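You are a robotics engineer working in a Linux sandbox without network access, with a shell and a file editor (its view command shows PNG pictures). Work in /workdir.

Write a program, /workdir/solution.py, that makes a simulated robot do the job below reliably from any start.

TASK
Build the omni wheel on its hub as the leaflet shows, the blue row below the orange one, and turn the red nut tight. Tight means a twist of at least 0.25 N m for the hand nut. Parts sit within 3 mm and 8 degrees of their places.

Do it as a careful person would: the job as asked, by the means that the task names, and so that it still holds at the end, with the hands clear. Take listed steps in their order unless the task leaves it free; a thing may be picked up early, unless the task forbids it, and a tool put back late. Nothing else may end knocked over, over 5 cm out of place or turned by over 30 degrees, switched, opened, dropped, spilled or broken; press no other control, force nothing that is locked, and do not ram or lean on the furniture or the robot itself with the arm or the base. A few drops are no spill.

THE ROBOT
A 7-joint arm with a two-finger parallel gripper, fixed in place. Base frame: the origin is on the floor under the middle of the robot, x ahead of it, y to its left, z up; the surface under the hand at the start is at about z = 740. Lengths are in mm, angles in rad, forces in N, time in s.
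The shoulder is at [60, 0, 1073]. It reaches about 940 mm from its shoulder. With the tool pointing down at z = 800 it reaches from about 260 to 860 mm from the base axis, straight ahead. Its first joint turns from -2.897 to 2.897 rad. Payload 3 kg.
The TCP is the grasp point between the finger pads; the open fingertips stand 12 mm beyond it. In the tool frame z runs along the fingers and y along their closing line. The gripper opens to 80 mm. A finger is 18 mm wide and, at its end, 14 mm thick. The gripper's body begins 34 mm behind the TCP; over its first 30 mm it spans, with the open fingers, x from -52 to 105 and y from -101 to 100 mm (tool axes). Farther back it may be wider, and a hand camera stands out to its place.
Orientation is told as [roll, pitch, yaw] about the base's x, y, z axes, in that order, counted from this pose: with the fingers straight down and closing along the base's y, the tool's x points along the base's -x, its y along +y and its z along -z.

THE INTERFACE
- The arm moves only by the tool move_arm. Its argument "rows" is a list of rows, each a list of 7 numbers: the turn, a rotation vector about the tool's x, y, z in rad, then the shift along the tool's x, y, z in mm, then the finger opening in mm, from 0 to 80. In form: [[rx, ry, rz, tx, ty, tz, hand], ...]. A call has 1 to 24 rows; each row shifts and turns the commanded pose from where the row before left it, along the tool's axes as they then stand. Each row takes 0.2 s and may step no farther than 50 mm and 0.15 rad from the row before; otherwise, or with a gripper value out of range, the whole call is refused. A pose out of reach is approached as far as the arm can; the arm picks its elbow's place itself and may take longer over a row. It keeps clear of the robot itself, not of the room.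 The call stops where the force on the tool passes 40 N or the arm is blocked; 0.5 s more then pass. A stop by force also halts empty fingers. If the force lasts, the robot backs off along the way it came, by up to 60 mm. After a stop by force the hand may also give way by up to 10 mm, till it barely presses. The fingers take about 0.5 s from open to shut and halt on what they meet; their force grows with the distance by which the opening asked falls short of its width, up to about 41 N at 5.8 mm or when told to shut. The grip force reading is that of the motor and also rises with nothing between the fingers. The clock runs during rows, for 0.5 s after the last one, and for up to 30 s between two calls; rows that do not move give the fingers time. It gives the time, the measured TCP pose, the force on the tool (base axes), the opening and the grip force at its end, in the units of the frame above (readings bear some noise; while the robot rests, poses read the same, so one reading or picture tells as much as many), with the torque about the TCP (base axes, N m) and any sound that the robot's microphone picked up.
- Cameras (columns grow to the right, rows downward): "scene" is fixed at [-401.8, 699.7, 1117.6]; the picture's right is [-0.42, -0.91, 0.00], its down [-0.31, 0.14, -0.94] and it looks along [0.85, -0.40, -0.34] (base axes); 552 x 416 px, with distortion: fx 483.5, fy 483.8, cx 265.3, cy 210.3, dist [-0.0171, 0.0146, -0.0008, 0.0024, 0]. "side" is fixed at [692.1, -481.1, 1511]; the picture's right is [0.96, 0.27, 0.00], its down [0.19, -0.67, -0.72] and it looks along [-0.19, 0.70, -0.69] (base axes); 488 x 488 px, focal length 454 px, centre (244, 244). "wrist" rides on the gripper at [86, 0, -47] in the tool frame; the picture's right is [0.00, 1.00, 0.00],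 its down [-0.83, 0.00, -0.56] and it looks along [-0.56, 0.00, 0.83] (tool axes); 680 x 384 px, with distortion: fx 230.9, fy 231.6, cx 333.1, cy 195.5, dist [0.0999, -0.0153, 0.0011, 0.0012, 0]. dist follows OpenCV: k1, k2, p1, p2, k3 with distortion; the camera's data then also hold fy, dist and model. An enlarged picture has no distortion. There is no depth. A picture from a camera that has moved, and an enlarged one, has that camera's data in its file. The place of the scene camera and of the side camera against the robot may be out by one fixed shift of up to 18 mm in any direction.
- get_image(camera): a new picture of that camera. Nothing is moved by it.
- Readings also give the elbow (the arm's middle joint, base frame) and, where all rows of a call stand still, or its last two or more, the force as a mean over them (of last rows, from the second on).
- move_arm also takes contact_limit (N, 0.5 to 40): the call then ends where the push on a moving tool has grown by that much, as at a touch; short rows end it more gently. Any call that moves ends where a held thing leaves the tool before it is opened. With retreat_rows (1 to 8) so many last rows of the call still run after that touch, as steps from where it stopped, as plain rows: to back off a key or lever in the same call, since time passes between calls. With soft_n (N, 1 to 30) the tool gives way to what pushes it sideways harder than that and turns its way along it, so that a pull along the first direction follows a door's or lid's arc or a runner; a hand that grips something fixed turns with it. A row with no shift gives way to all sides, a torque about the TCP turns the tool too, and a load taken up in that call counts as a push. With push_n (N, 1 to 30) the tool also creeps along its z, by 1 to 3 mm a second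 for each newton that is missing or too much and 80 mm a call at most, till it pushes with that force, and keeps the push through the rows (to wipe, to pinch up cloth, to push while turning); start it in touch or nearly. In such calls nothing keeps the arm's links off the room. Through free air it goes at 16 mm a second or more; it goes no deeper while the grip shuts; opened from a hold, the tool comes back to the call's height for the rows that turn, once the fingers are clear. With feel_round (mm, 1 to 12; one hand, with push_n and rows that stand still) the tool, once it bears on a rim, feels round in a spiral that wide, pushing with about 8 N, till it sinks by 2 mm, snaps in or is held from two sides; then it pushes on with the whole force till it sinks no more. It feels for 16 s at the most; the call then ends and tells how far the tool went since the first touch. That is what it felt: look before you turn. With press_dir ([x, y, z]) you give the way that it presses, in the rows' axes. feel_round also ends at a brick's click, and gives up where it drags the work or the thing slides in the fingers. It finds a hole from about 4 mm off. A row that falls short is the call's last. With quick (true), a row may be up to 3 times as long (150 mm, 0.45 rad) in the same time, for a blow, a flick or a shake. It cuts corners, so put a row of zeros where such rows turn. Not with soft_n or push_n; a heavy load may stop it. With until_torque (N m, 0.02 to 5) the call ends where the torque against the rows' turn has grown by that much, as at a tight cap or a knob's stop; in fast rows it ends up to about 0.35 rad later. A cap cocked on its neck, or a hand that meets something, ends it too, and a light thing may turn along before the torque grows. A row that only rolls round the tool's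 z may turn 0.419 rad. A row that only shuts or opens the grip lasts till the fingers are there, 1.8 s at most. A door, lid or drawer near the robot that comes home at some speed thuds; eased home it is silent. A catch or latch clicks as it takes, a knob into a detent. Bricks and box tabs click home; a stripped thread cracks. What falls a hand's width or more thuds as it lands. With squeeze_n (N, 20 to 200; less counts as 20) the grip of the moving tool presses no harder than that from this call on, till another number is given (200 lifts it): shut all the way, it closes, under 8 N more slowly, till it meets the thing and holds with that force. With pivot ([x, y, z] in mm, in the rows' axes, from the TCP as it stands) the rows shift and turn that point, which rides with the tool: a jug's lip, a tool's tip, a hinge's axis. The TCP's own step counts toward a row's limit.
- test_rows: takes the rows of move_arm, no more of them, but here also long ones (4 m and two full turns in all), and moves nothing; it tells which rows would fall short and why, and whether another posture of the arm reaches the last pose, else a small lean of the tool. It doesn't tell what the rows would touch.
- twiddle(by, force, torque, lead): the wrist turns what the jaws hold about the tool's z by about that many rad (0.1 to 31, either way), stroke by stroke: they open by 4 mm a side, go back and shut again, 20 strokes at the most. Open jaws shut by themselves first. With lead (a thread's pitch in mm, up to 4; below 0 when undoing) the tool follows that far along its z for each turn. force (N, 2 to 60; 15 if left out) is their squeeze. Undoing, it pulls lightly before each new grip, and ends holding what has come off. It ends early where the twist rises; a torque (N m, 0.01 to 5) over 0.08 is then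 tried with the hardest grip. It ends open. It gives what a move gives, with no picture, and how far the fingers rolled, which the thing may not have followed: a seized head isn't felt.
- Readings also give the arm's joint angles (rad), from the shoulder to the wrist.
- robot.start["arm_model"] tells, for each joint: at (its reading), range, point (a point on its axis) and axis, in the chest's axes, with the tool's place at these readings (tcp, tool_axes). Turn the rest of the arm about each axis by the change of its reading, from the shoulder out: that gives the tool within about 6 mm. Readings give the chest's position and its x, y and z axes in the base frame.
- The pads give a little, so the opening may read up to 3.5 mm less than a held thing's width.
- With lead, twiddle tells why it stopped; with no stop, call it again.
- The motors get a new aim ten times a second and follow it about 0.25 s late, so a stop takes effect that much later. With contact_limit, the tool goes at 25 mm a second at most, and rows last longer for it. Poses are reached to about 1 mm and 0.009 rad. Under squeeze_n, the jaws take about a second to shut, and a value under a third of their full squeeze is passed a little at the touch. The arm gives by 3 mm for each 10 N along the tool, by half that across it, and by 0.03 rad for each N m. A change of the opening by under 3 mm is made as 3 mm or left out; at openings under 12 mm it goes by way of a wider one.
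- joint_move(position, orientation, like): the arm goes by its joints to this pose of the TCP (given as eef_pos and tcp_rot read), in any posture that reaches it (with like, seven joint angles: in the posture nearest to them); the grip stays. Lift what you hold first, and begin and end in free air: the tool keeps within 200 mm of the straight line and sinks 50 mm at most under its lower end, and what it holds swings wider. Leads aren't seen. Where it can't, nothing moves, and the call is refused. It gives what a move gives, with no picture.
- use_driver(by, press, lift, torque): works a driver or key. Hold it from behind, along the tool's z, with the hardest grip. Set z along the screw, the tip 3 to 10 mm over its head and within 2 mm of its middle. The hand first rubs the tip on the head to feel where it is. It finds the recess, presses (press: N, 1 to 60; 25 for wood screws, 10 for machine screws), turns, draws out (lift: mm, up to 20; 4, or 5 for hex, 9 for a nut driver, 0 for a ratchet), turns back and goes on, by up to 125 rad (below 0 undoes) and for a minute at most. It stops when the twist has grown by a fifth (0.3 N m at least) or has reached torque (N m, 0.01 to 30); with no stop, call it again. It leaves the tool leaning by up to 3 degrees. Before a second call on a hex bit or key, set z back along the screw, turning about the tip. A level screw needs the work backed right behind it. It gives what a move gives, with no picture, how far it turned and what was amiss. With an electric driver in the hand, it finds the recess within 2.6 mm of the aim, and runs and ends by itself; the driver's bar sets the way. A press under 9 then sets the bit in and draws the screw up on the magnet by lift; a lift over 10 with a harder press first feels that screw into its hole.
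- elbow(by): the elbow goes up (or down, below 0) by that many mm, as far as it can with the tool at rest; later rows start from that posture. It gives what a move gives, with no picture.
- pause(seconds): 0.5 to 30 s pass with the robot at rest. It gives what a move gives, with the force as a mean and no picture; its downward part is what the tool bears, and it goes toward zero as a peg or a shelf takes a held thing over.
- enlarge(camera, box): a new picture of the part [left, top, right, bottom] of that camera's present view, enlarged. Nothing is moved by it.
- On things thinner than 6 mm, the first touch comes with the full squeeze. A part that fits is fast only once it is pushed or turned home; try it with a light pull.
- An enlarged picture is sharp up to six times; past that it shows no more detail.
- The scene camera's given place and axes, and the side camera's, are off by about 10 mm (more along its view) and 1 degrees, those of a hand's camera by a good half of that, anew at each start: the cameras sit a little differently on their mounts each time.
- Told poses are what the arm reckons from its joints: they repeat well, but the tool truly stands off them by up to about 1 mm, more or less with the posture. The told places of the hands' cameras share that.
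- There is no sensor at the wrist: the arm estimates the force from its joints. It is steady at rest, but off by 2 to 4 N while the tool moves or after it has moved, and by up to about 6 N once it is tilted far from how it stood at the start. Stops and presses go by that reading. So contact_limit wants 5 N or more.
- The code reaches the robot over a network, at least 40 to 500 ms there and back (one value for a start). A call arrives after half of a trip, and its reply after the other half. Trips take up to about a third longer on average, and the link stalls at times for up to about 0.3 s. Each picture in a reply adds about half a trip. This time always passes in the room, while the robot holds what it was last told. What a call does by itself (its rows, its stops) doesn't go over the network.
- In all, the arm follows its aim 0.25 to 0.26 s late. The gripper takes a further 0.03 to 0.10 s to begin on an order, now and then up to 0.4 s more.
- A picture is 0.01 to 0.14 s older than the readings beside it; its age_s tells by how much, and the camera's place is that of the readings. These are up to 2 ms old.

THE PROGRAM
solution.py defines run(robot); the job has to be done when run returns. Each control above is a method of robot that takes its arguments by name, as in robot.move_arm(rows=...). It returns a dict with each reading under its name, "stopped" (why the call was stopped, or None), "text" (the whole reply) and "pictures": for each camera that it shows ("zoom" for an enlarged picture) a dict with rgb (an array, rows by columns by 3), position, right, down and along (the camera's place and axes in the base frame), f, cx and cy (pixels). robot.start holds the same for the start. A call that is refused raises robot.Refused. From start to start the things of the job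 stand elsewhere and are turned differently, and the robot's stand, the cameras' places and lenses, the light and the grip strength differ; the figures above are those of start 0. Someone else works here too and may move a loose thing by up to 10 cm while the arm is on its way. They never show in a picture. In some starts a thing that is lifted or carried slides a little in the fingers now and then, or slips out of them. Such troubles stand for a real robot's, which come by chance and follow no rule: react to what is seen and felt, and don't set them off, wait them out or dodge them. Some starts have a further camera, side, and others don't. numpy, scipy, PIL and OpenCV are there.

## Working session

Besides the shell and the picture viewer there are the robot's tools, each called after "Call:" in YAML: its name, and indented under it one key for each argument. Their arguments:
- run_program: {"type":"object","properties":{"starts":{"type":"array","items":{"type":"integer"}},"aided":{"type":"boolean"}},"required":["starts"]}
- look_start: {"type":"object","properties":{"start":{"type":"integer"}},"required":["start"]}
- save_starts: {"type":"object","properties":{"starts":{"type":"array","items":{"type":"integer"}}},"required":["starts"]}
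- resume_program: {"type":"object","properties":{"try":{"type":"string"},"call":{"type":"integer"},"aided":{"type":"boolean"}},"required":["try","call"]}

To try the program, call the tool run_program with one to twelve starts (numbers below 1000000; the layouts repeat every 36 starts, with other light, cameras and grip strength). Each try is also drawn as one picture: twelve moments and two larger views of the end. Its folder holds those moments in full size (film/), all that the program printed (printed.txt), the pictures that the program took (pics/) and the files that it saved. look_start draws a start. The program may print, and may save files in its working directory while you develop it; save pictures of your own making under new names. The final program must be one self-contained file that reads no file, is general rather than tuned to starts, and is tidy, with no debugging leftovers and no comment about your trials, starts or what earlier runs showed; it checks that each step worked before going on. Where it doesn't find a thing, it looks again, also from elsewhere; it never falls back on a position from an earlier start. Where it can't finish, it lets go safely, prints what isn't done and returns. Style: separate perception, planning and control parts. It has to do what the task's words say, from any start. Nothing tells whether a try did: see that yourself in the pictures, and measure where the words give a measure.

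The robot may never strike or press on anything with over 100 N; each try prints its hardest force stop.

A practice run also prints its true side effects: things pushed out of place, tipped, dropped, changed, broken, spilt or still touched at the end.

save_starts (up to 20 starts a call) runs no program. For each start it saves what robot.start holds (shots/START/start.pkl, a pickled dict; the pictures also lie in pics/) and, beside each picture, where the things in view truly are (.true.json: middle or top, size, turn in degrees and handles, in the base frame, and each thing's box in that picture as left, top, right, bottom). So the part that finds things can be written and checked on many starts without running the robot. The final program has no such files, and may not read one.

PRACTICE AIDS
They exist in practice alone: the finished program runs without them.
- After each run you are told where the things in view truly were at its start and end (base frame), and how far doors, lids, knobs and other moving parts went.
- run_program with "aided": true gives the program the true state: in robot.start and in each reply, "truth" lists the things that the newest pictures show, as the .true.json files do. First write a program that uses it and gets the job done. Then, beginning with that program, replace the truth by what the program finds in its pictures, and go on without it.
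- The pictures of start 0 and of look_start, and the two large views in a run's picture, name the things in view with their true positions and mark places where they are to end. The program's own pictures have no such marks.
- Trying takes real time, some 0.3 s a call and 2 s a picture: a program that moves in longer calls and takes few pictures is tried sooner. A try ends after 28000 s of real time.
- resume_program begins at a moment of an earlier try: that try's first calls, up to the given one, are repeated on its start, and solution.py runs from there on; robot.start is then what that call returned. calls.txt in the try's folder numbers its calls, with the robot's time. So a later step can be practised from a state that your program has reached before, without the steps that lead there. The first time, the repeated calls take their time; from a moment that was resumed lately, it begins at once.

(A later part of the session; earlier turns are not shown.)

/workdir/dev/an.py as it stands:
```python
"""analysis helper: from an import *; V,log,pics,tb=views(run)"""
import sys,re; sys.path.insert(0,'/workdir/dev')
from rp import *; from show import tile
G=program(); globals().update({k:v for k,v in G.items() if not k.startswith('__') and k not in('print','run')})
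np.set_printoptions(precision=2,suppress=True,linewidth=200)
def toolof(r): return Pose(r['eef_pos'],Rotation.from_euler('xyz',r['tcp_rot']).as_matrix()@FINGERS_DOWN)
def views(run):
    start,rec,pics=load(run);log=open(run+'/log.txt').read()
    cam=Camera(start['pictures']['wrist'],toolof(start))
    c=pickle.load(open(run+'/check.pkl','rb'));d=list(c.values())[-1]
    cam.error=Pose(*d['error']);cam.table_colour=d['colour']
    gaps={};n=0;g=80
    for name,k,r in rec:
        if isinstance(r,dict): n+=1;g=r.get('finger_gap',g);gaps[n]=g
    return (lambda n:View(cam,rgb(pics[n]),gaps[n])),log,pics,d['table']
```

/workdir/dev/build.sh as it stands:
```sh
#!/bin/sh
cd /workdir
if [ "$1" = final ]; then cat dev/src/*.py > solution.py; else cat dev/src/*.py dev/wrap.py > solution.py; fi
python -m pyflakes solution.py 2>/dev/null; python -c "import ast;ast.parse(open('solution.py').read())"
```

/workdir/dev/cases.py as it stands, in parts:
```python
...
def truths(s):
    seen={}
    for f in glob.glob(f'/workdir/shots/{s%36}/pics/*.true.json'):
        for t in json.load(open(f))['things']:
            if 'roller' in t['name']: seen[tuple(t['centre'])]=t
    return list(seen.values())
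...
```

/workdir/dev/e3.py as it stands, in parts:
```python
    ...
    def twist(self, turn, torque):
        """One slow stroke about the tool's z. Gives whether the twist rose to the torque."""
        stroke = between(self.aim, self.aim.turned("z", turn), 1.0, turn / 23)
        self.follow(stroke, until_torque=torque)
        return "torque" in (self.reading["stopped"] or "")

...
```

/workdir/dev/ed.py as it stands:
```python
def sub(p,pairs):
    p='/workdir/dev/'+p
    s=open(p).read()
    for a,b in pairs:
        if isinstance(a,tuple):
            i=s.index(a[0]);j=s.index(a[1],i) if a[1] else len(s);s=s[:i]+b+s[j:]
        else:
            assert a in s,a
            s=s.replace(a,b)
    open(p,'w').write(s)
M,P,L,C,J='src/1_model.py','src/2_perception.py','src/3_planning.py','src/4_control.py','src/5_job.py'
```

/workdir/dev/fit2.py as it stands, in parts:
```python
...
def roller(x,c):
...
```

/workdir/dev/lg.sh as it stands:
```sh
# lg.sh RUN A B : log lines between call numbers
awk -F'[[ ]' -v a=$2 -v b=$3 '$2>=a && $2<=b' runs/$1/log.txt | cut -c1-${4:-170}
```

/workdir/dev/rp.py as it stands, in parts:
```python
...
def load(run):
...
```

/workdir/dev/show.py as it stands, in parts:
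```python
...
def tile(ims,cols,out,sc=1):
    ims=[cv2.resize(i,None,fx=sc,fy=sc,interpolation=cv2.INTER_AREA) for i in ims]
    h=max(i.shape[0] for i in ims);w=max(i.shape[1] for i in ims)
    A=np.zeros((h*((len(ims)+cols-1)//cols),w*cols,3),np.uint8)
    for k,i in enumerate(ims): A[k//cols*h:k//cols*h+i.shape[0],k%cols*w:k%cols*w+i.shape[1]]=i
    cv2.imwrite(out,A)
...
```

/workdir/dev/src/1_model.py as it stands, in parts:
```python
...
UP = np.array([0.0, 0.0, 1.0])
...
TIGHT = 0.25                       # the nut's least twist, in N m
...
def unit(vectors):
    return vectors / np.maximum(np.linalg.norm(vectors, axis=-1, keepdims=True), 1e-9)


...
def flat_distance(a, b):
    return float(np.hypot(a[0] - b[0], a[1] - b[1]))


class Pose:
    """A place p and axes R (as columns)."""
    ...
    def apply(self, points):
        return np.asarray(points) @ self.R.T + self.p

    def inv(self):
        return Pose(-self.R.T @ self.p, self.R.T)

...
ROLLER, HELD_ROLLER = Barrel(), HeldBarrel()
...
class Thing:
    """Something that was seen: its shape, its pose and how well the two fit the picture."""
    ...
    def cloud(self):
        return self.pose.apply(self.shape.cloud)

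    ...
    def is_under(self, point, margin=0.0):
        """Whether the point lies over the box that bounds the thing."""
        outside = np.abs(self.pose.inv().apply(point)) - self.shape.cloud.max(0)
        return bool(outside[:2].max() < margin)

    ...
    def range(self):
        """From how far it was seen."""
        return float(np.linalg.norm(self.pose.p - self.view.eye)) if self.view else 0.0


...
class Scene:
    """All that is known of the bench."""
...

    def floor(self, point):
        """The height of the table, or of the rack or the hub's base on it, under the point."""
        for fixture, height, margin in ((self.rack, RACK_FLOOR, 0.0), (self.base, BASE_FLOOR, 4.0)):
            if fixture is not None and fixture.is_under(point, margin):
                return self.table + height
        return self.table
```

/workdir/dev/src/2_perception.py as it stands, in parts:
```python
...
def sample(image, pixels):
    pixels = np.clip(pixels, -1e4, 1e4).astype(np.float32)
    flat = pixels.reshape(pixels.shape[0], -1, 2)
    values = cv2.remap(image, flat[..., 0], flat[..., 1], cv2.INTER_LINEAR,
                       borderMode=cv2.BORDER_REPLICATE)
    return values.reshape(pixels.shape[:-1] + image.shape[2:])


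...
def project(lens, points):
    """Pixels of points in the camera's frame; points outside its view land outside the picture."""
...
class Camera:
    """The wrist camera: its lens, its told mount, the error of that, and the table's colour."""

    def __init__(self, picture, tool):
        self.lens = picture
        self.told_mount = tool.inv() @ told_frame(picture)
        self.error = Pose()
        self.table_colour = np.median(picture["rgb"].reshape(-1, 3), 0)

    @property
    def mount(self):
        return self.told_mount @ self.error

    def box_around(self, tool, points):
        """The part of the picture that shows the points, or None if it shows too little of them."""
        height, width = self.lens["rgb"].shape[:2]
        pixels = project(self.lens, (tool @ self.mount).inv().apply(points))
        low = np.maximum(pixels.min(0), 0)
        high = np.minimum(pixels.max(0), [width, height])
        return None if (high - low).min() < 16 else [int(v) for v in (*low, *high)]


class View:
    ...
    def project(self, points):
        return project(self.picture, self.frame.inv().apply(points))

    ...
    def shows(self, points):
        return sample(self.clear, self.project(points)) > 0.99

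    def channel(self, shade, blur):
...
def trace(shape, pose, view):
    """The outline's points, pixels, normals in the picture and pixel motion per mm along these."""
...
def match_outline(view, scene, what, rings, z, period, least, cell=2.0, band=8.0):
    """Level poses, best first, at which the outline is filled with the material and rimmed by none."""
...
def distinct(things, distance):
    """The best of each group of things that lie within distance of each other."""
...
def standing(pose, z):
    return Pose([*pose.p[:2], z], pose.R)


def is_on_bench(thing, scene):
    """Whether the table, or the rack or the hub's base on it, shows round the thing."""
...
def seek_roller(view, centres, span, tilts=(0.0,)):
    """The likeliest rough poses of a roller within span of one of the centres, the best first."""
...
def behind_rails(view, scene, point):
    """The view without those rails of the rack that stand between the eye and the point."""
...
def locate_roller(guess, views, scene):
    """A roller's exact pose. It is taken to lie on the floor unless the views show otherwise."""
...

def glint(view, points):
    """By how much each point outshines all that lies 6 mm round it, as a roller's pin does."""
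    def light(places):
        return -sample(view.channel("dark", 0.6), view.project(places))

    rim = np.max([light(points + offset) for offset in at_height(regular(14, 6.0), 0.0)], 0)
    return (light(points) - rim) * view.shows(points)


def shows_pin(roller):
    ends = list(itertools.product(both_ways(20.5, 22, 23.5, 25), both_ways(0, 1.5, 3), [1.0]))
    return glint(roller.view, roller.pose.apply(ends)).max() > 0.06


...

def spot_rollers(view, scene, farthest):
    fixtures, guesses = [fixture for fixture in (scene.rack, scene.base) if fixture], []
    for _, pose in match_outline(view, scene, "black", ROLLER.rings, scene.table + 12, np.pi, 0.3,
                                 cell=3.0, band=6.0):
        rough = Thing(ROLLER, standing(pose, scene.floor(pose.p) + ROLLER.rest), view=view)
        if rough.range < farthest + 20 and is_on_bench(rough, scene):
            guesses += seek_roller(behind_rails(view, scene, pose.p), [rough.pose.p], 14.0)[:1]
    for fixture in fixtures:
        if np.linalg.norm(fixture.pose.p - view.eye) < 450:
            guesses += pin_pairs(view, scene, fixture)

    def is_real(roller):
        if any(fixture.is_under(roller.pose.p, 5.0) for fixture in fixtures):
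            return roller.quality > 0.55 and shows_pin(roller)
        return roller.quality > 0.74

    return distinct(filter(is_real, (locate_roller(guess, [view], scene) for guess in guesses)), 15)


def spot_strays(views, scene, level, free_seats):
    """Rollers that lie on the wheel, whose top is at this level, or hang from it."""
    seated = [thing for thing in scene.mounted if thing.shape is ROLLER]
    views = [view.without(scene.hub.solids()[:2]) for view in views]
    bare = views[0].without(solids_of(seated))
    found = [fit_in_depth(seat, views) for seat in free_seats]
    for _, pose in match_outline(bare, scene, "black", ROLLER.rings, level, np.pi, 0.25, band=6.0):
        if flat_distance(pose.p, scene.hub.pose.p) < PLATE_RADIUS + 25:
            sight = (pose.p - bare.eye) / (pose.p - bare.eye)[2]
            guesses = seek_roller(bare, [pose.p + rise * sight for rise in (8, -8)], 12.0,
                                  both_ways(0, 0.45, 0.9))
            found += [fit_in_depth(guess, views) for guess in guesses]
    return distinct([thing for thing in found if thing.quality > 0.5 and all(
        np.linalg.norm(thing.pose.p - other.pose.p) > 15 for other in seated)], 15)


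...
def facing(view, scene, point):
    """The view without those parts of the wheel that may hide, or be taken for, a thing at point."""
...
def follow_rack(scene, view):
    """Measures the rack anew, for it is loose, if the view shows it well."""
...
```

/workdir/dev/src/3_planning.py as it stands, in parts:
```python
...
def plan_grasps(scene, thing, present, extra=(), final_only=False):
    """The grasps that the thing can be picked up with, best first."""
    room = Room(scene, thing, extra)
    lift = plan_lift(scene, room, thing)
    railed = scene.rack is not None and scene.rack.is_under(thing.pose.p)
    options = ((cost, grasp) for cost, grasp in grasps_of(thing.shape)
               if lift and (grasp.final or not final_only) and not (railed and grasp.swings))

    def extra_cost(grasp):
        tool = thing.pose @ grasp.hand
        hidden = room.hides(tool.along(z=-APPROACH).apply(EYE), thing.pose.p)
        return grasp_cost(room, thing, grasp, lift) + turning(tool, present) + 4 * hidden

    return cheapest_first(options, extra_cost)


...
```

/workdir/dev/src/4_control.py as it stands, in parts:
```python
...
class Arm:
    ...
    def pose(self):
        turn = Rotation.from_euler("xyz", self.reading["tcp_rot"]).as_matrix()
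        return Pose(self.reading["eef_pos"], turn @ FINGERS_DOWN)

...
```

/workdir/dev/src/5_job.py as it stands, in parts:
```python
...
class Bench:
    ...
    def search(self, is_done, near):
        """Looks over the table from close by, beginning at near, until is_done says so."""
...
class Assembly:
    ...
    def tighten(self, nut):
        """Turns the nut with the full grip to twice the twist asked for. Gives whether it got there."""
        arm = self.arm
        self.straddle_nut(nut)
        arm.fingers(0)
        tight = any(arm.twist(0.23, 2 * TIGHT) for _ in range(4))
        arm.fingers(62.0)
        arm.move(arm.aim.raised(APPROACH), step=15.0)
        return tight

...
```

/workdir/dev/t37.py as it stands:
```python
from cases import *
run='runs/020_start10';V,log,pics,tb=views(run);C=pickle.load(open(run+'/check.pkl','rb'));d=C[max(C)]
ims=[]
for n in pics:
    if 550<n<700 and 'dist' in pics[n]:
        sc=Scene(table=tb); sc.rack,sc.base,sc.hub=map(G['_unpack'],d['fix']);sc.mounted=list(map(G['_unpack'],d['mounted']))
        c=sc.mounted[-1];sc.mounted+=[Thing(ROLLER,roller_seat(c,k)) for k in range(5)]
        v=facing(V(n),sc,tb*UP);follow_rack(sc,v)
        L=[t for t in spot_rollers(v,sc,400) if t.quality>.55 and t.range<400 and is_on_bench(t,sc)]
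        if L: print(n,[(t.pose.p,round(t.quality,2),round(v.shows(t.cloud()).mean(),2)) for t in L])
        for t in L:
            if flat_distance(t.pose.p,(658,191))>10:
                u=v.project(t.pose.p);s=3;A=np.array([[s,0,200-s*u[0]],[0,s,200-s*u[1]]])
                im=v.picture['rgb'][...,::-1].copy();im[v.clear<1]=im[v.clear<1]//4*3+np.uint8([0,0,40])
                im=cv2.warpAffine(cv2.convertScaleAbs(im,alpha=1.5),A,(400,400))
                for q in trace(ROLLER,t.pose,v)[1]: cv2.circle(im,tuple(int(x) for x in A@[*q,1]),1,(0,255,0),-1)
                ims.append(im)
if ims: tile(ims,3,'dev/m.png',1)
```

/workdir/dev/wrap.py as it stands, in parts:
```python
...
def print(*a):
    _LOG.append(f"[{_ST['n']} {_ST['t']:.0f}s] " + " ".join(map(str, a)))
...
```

```bash
cd /workdir && cat > dev/e39.py <<'EOF'
from ed import *
sub(P,[(('def glint(','def spot_rollers'),'''def is_black(roller):
    """Whether the side of its barrel that faces the camera shows nothing bright."""
    view, skin = roller.view, ROLLER.skin[::3]
    sight = unit(roller.pose.inv().apply(view.eye) * [0, 1, 1])
    points = roller.pose.apply(skin[(skin @ sight > 8) & (np.abs(skin[:, 0]) < 14)])
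    light = sample(view.channel("bright", 0.7), view.project(points)) * view.shows(points)
    return np.percentile(light, 97) < 0.4


def pin_pairs(view, scene, fixture):
    """Rough poses of rollers on the rack or the base, where their pins show better than they do."""
    x, y = (np.arange(-half, half) for half in fixture.shape.cloud.max(0)[:2] + 26)
    level = standing(fixture.pose, scene.floor(fixture.pose.p) + ROLLER.rest)
    points = level.apply(np.dstack([*np.meshgrid(x, y), np.zeros((len(y), len(x)))]))
    light = -sample(view.channel("dark", 0.6), view.project(points))
    ring = cv2.circle(np.zeros((13, 13), np.uint8), (6, 6), 6, 1)
    glint = (light - cv2.dilate(light, ring)) * view.shows(points)
    pins = points[(glint > 0.06) & (glint == cv2.dilate(glint, np.ones((7, 7))))]
    pairs = [Pose.level(*(a + b) / 2, np.arctan2(b[1] - a[1], b[0] - a[0]))
             for a, b in itertools.combinations(pins, 2) if 40 < np.linalg.norm(b - a) < 52]
    return [pose for pose in pairs if is_black(Thing(ROLLER, pose, view=view))]


'''),('roller.quality > 0.55 and shows_pin(roller)','roller.quality > 0.55 and is_black(roller)')])
EOF
python dev/e39.py; sh dev/build.sh; python dev/t37.py; time python dev/t36.py > /tmp/t36.txt; grep -c "plain -" /tmp/t36.txt;  grep "plain -\|PHANTOM" /tmp/t36.txt
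cat > dev/t38.py <<'EOF'
from cases import *
ims=[]
for run,n,p in (('runs/020_start9',41,(375,296)),('runs/020_start12',31,(531,235))):
    V,log,pics,tb=views(run);C=pickle.load(open(run+'/check.pkl','rb'));d=C[min(C)]
    sc=Scene(table=tb); sc.rack,sc.base,sc.hub=map(G['_unpack'],d['fix'])
    v=facing(V(n),sc,tb*UP);follow_rack(sc,v)
    for t in spot_rollers(v,sc,400):
        if flat_distance(t.pose.p,p)<25:
            print(t.pose.p,t.quality,t.range)
            u=v.project(t.pose.p);s=6;A=np.array([[s,0,200-s*u[0]],[0,s,200-s*u[1]]])
            im=v.picture['rgb'][...,::-1].copy();im[v.clear<1]=im[v.clear<1]//4*3+np.uint8([0,0,40])
            im=cv2.warpAffine(cv2.convertScaleAbs(im,alpha=1.5),A,(400,400))
            for q in trace(ROLLER,t.pose,v)[1]: cv2.circle(im,tuple(int(x) for x in A@[*q,1]),1,(0,255,0),-1)
            ims.append(im)
tile(ims,3,'dev/m.png',1)
EOF
python dev/t38.py
```

```text
560 [(array([659.14, 191.29, 755.59]), 0.91, np.float64(1.0))]
569 [(array([658.39, 190.58, 755.59]), 0.88, np.float64(1.0))]
592 [(array([465.11, 282.62, 759.6 ]), 0.65, np.float64(0.37))]
601 [(array([658.49, 191.31, 755.59]), 0.76, np.float64(1.0))]
604 [(array([658.22, 190.85, 755.6 ]), 0.75, np.float64(1.0))]
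610 [(array([533.54, 321.09, 759.6 ]), 0.63, np.float64(0.68))]
613 [(array([658.76, 191.39, 755.59]), 0.89, np.float64(1.0))]
620 [(array([527.33, 345.71, 754.49]), 0.6, np.float64(0.53))]
624 [(array([405.31, 363.64, 759.59]), 0.62, np.float64(0.71))]
631 [(array([658.73, 191.68, 755.58]), 0.98, np.float64(1.0))]
637 [(array([495.92, 277.99, 758.46]), 0.75, np.float64(0.82))]
646 [(array([658.08, 191.01, 755.6 ]), 1.0, np.float64(1.0))]
649 [(array([657.81, 191.01, 755.58]), 0.89, np.float64(1.0))]
658 [(array([658.24, 190.91, 755.6 ]), 0.98, np.float64(1.0))]
661 [(array([657.94, 191.06, 755.58]), 0.94, np.float64(1.0))]
676 [(array([657.48, 191.02, 755.59]), 0.89, np.float64(1.0))]
679 [(array([657.53, 190.24, 755.57]), 0.92, np.float64(1.0)), (array([472.51, 278.63, 759.6 ]), 0.57, np.float64(0.63))]
685 [(array([658.19, 191.13, 755.6 ]), 0.83, np.float64(1.0))]
688 [(array([533.55, 320.91, 759.6 ]), 0.6, np.float64(0.7))]
691 [(array([411.  , 338.07, 756.52]), 0.63, np.float64(0.51))]
695 [(array([528.1 , 345.46, 754.95]), 0.62, np.float64(0.54))]
699 [(array([406.44, 364.68, 759.6 ]), 0.65, np.float64(0.68))]
17
019_start0 11 PHANTOM plain [440.06 310.9  759.8 ] q 0.56 nearest 86
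019_start0 31 [602. 150. 755.] d 310 el 54 pins 0.64 1.0 -0 | plain -
019_start25 51 PHANTOM plain [ 700.32 -100.14  753.85] q 0.60 nearest 20
019_start25 51 PHANTOM plain [645.55 -96.4  759.3 ] q 0.60 nearest 35
019_start27 11 PHANTOM plain [443.05 385.09 759.6 ] q 0.60 nearest 74
020_start10 31 [659. 192. 755.] d 346 el 46 pins 0.52 1.7 4 | plain -
020_start10 47 [659. 192. 755.] d 357 el 45 pins 0.47 1.9 2 | plain -
020_start10 59 [659. 192. 755.] d 392 el 36 pins - | plain -
020_start10 63 [659. 192. 755.] d 350 el 41 pins 0.38 2.5 0 | plain -
020_start10 69 [655.  83. 755.] d 346 el 47 pins 0.56 1.8 -3 | plain -
020_start10 87 [659. 192. 755.] d 234 el 62 pins - | plain -
020_start12 31 [534. 220. 755.] d 321 el 51 pins - | plain -
020_start12 31 PHANTOM pins [531.19 234.79 774.53] q 0.66 nearest 15
020_start12 31 PHANTOM plain [531.19 235.12 774.82] q 0.66 nearest 15
020_start13 32 [562. 155. 755.] d 357 el 44 pins 0.69 1.3 1 | plain -
020_start15 57 [716. 182. 755.] d 328 el 45 pins 0.67 2.3 -3 | plain -
020_start15 93 [716. 182. 755.] d 273 el 49 pins - | plain -
020_start25 50 PHANTOM plain [694.19 -86.23 759.5 ] q 0.56 nearest 17
020_start25 57 [681. -97. 759.] d 258 el 62 pins 0.81 0.3 1 | plain -
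020_start25 83 PHANTOM pins [ 680.42 -107.86  761.29] q 0.47 nearest 11
020_start28 47 [405. 335. 759.] d 230 el 56 pins 0.75 1.1 -0 | plain -
020_start3 53 PHANTOM plain [510.06 253.85 751.38] q 0.93 nearest 56
020_start3 56 PHANTOM plain [509.7  253.97 751.37] q 0.94 nearest 56
020_start9 41 PHANTOM plain [375.18 296.45 776.92] q 0.80 nearest 21
021_start10 11 PHANTOM plain [408.68 341.11 759.5 ] q 0.55 nearest 147
021_start10 31 [659. 192. 755.] d 346 el 46 pins 0.53 1.5 4 | plain -
021_start13 31 [562. 155. 755.] d 356 el 45 pins 0.68 1.1 1 | plain -
021_start2 31 [533. 214. 755.] d 360 el 44 pins - | plain -
021_start31 32 [479. 192. 755.] d 343 el 47 pins - | plain -
[375.18 296.45 776.92] 0.8 243.6514211690606
[531.19 235.12 774.82] 0.6555555555555556 296.3316145225883
real	1m22.220s
user	2m39.500s
sys	0m0.620s
```

View /workdir/dev/m.png

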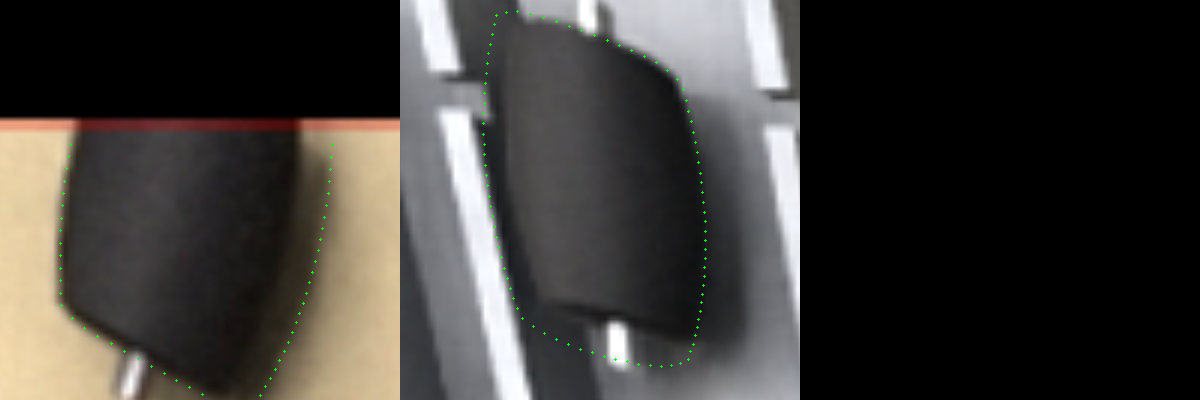

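```bash
cd /workdir && cat > dev/e40.py <<'EOF'
from ed import *
sub(P,[(('def spot_rollers','def spot_strays'),'''def spot_rollers(view, scene, farthest):
    """By their outline, which must fit best on the dark base, or by their pins."""
    guesses = []
    for _, pose in match_outline(view, scene, "black", ROLLER.rings, scene.table + 12, np.pi, 0.3,
                                 cell=3.0, band=6.0):
        rough = Thing(ROLLER, standing(pose, scene.floor(pose.p) + ROLLER.rest), view=view)
        if rough.range < farthest + 20 and is_on_bench(rough, scene):
            least = 0.82 if scene.base.is_under(pose.p, 10) else 0.6 if scene.in_rack(pose.p) else 0.74
            clear = behind_rails(view, scene, pose.p)
            guesses += [(guess, least) for guess in seek_roller(clear, [rough.pose.p], 14.0)[:1]]
    for fixture in filter(None, (scene.rack, scene.base)):
        if np.linalg.norm(fixture.pose.p - view.eye) < 450:
            guesses += [(guess, 0.55) for guess in pin_pairs(view, scene, fixture)]
    fits = [(locate_roller(guess, [view], scene), least) for guess, least in guesses]
    return distinct([fit for fit, least in fits if fit.quality > least and is_black(fit)], 15)


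''')])
sub(M,[('''    def floor(self, point):''','''    def in_rack(self, point):
        return self.rack is not None and self.rack.is_under(point)

    def floor(self, point):''')])
sub(L,[('''    railed = scene.rack is not None and scene.rack.is_under(thing.pose.p)
''','''    railed = scene.in_rack(thing.pose.p)
''')])
EOF
python dev/e40.py; sh dev/build.sh; python dev/t37.py | grep -v "65[789]\.[0-9 ]*, 19"
cat > dev/t39.py <<'EOF'
"""is_black on true table rollers in all wide views"""
from cases import *
from multiprocessing import Pool
def one(run):
    s=int(run.split('start')[1]);V,log,pics,tb=views(run);T=truths(s)
    C=pickle.load(open(run+'/check.pkl','rb'));d=C[min(C)]
    m=re.search(r'\[(\d+) \d+s\]  picked',log);last=int(m[1]) if m else 1e9
    out=[]
    for n in pics:
        if n>=last or 'dist' not in pics[n] or n==0: continue
        sc=Scene(table=tb); sc.rack,sc.base,sc.hub=map(G['_unpack'],d['fix'])
        v=facing(V(n),sc,tb*UP)
        old=G['is_black'];G['is_black']=lambda *a:True;pp=G['pin_pairs'];G['pin_pairs']=lambda *a:[];L=spot_rollers(v,sc,750);G['is_black']=old;G['pin_pairs']=pp
        for x in L:
            skin=ROLLER.skin[::3];sight=unit(x.pose.inv().apply(v.eye)*[0,1,1]);pts=x.pose.apply(skin[(skin@sight>8)&(np.abs(skin[:,0])<14)])
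            light=sample(x.view.channel('bright',.7),v.project(pts))*x.view.shows(pts)
            out.append((s,n,x.range,min(flat_distance(x.pose.p,t['centre']) for t in T),x.quality,np.percentile(light,97),np.percentile(light,50)))
    return out
if __name__=='__main__':
    R=np.array(sum(Pool(os.cpu_count()).map(one,sorted(glob.glob('runs/020_*')+glob.glob('runs/021_*'))),[]))
    for a,b in ((0,300),(300,400),(400,550),(550,800)):
        k=(R[:,2]>a)&(R[:,2]<b)&(R[:,3]<10);print(a,b,k.sum(),np.percentile(R[k,5],[5,50,90,97,100]),np.percentile(R[k,6],[5,50,90,100]))
    print(R[R[:,3]>=10])
EOF
time python dev/t39.py
```

```text
0 300 320 [0.18 0.23 0.27 0.28 0.31] [0.14 0.18 0.22 0.27]
300 400 357 [0.19 0.24 0.28 0.3  0.63] [0.13 0.18 0.23 0.29]
400 550 364 [0.19 0.24 0.3  0.33 0.4 ] [0.13 0.19 0.23 0.31]
550 800 341 [0.2  0.24 0.28 0.31 0.44] [0.15 0.19 0.22 0.27]
[[ 12.    31.   296.33  15.38   0.66   0.26   0.21]
 [  3.    53.   303.2   56.19   0.93   0.23   0.2 ]
 [  3.    56.   230.99  55.84   0.94   0.16   0.14]
 [ 30.     6.   490.84 241.26   0.77   0.12   0.11]
 [ 30.     8.   618.63 548.77   0.79   0.15   0.1 ]
 [  9.    41.   243.65  20.84   0.8    0.25   0.11]
 [  2.    69.   404.59  13.77   0.76   0.2    0.12]]
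real	1m20.536s
user	2m30.248s
sys	0m0.459s
```

```bash
cd /workdir && sh dev/lg.sh 020_start15 590 700 260; grep -h "TWIST\|TWIDDLE" runs/020_start{1,3,8,9,12,14,25,28,30}/log.txt | cut -c1-200
```

```text
[590 721s]   held [-0.1 -0.4 15.6] moved [-0.2  0.   0.1] turn [ 0.  -0.2  0.2] q 0.65
[592 724s]   feel short 0.6 [505.2 305.9 858.8] [-0.1, 0.6, -1.6]
[595 728s]   feel short 1.6 [506.2 306.1 842.1] [-0.2, -1.9, 3.2]
[597 730s]  released nut [506.6 306.4 826.5] yaw 15.5 tilt 0.3 q 0.00
[603 735s] ONHUB nut [505.9 305.7 826.8] yaw 15.7 tilt 1.5 q 0.75 dz 7.0 dyaw 0.2
[606 740s]   feel short 0.5 [506.1 306.6 836.2] [-2.8, -0.2, 0.9]
[610 796s] TWIDDLE 13.195 False [506.1 306.3 834. ] [-0.08, -0.28, -0.14] [0.529, 0.38, 0.068, 2.253, -0.038, 0.508, -0.319]
[613 850s]   stop: the twist at the wrist rose to the torque asked for [506.4, 306.3, 833.6] [-2.1, 1.5, 0.0] 64.3
[613 850s] TWIDDLE 11.38 True [506.4 306.3 833.6] [-0.19, -0.54, -0.05] [1.066, 0.428, -0.442, 2.236, 0.33, 0.548, 1.183]
[620 859s] ONHUB nut [505.7 306.6 820.7] yaw 29.0 tilt 1.4 q 0.87 dz 0.9 dyaw 13.5
[623 863s]   feel short 0.6 [505.9 306.7 836.8] [-1.7, 1.4, 0.9]
[626 874s] TWIST False [-0.19, -0.44, 0.5] [0.0, -0.003, 1.079] 42.2 38.3
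[627 881s] TWIST False [-0.04, -0.25, 0.48] [0.002, 0.002, 0.855] 42.5 38.2
[628 886s] TWIST False [0.09, -0.37, 0.31] [0.0, 0.0, 0.616] 43.2 37.9
[629 892s] TWIST False [-0.24, -0.32, 0.58] [0.0, -0.002, 0.393] 42.2 37.9
[631 895s] Trying again: the nut doesn't get tight.
[640 903s] ONHUB nut [506.2 306.5 820.6] yaw 9.0 tilt 1.0 q 0.77 dz 0.8 dyaw -6.5
[646 909s] ONHUB nut [506.2 306.1 820.5] yaw 8.8 tilt 1.5 q 0.79 dz 0.7 dyaw -6.7
[649 914s]   feel short 0.5 [505.6 306.9 835.9] [-1.7, 2.0, -1.4]
[651 928s]   stop: the twist at the wrist rose to the torque asked for [506.1, 306.6, 836.2] [-1.1, 0.8, -1.1] 63.9
[651 928s] TWIDDLE 0.017 True [506.1 306.6 836.2] [-0.14, -0.21, -0.03] [0.922, 0.394, -0.304, 2.248, 0.236, 0.527, -0.963]
[658 933s] ONHUB nut [506.  306.1 820.6] yaw 11.7 tilt 1.4 q 0.72 dz 0.8 dyaw -3.8
[661 938s]   feel short 0.5 [505.3 306.9 836.6] [-1.4, -1.1, 0.4]
[666 944s]   stop: stopped in row 8: the torque grew by the amount asked; the commanded pose is now the measu [506.2, 307.0, 835.6] [-0.5, -0.2, 0.6] 42.2
[666 944s] TWIST True [0.08, -0.22, 0.03] [0.007, -0.002, 1.462] 42.2 37.7
[668 947s] The wheel is built and its nut is tight.
[668 947s] cpu 81
[640 953s] TWIDDLE 13.195 False [469.9 342.5 835.5] [-0.06, -0.23, -0.11] [0.794, 0.365, -0.094, 2.274, 0.098, 0.51, -0.302]
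[642 1013s] TWIDDLE 12.095 True [470.2 342.8 834. ] [-0.19, -0.13, -0.15] [0.691, 0.368, 0.005, 2.271, -0.01, 0.513, -0.401]
[657 1033s] TWIST True [-0.06, -0.04, 0.08] [0.002, 0.002, 1.676] 42.0 27.2
[632 799s] TWIDDLE 13.195 False [540.9 342.2 834.1] [-0.05, -0.09, 0.04] [0.675, 0.48, -0.054, 2.079, 0.019, 0.567, -0.312]
[636 862s] TWIDDLE 12.113 True [541.  342.9 835.2] [-0.06, -0.07, -0.04] [0.468, 0.487, 0.148, 2.068, -0.105, 0.588, -0.431]
[649 876s] TWIST True [0.05, -0.08, 0.06] [-0.002, 0.0, 1.641] 41.9 39.5
[599 818s] TWIDDLE 13.195 False [470.1 413.2 832.9] [0.15, -0.02, -0.15] [0.909, 0.471, -0.115, 2.101, 0.077, 0.567, -0.185]
[603 883s] TWIDDLE 11.938 True [470.  413.1 833.9] [0.11, -0.02, -0.12] [0.639, 0.475, 0.148, 2.091, -0.129, 0.595, -0.267]
[618 902s] TWIST True [0.03, 0.1, -0.1] [0.0, -0.002, 1.691] 41.9 43.5
[528 839s] TWIDDLE 13.195 False [505.4 307.7 833.2] [0.11, 0.17, 0.04] [0.808, 0.391, -0.19, 2.248, 0.119, 0.517, -0.417]
[530 891s] TWIDDLE 11.397 True [505.8 307.6 834.1] [0.01, -0.05, 0.07] [1.066, 0.424, -0.438, 2.239, 0.346, 0.539, 1.185]
[543 914s] TWIST True [0.05, 0.07, 0.28] [-0.002, 0.002, 1.215] 42.2 25.5
[562 762s] TWIDDLE 13.195 False [470.2 413.8 833.2] [-0.09, -0.22, 0.06] [0.838, 0.469, -0.045, 2.096, -0.005, 0.576, -0.136]
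[564 825s] TWIDDLE 11.938 True [470.  413.9 833.9] [-0.26, -0.2, 0.2] [0.621, 0.473, 0.166, 2.1, -0.134, 0.574, -0.255]
[579 844s] TWIST True [-0.32, -0.14, 0.08] [-0.003, 0.0, 1.7] 42.0 44.6
[480 622s] TWIDDLE 13.195 False [363.1 378.2 832.9] [0.04, 0.0, 0.16] [1.077, 0.271, -0.166, 2.452, 0.093, 0.414, -0.101]
[482 683s] TWIDDLE 11.938 True [363.1 378.6 834.2] [-0.06, -0.03, 0.14] [1.002, 0.265, -0.098, 2.454, 0.061, 0.415, -0.243]
[495 699s] TWIST True [0.05, 0.14, 0.27] [0.0, 0.002, 1.621] 42.1 27.2
[725 1077s] TWIDDLE 13.195 False [674.9 -40.2 834. ] [0.28, -0.08, 0.13] [-0.024, 0.541, -0.04, 1.969, 0.024, 0.628, -0.243]
[727 1137s] TWIDDLE 11.938 True [675.2 -40.5 834.8] [0.34, -0.04, 0.14] [-0.112, 0.545, 0.049, 1.957, -0.045, 0.648, -0.45]
[742 1158s] TWIST True [0.23, -0.12, 0.15] [0.005, 0.0, 0.943] 42.1 28.2
[630 878s] TWIDDLE 13.195 False [364.3 377.9 834.1] [-0.2, 0.1, -0.02] [0.48, 0.291, 0.38, 2.436, -0.237, 0.452, 0.122]
[632 941s] TWIDDLE 12.374 True [364.8 377.1 834.5] [-0.18, 0.19, -0.11] [0.766, 0.267, 0.115, 2.447, -0.065, 0.431, -1.15]
[646 960s] TWIST True [-0.01, 0.33, -0.19] [0.0, -0.007, 1.567] 42.0 32.7
[524 703s] TWIDDLE 13.195 False [474.6   9.8 832.7] [0.26, 0.0, -0.03] [0.07, 0.133, -0.042, 2.67, 0.054, 0.349, -0.161]
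[528 767s] TWIDDLE 12.13 True [474.9  10.  833.9] [0.36, -0.18, 0.06] [-0.152, 0.129, 0.166, 2.677, -0.031, 0.333, -1.321]
[543 784s] TWIST True [0.03, -0.09, -0.12] [0.002, 0.0, 0.846] 42.0 32.9
```

```bash
cd /workdir && python - <<'EOF'
import sys; sys.path.insert(0,'dev')
from ed import *
sub(C,[('''    @property
    def is_contorted''','''    @property
    def torque(self):
        """The twist on the tool about the vertical."""
        return float(self.reading["moment"][2])

    @property
    def is_contorted''')])
sub(J,[('''        tight = any(arm.twist(0.23, 2 * TIGHT) for _ in range(4))
''','''        idle = arm.torque
        tight = any(arm.twist(0.23, 2 * TIGHT) or arm.torque - idle > 1.8 * TIGHT for _ in range(4))
''')])
EOF
sh dev/build.sh
```

```text
(no output)
```

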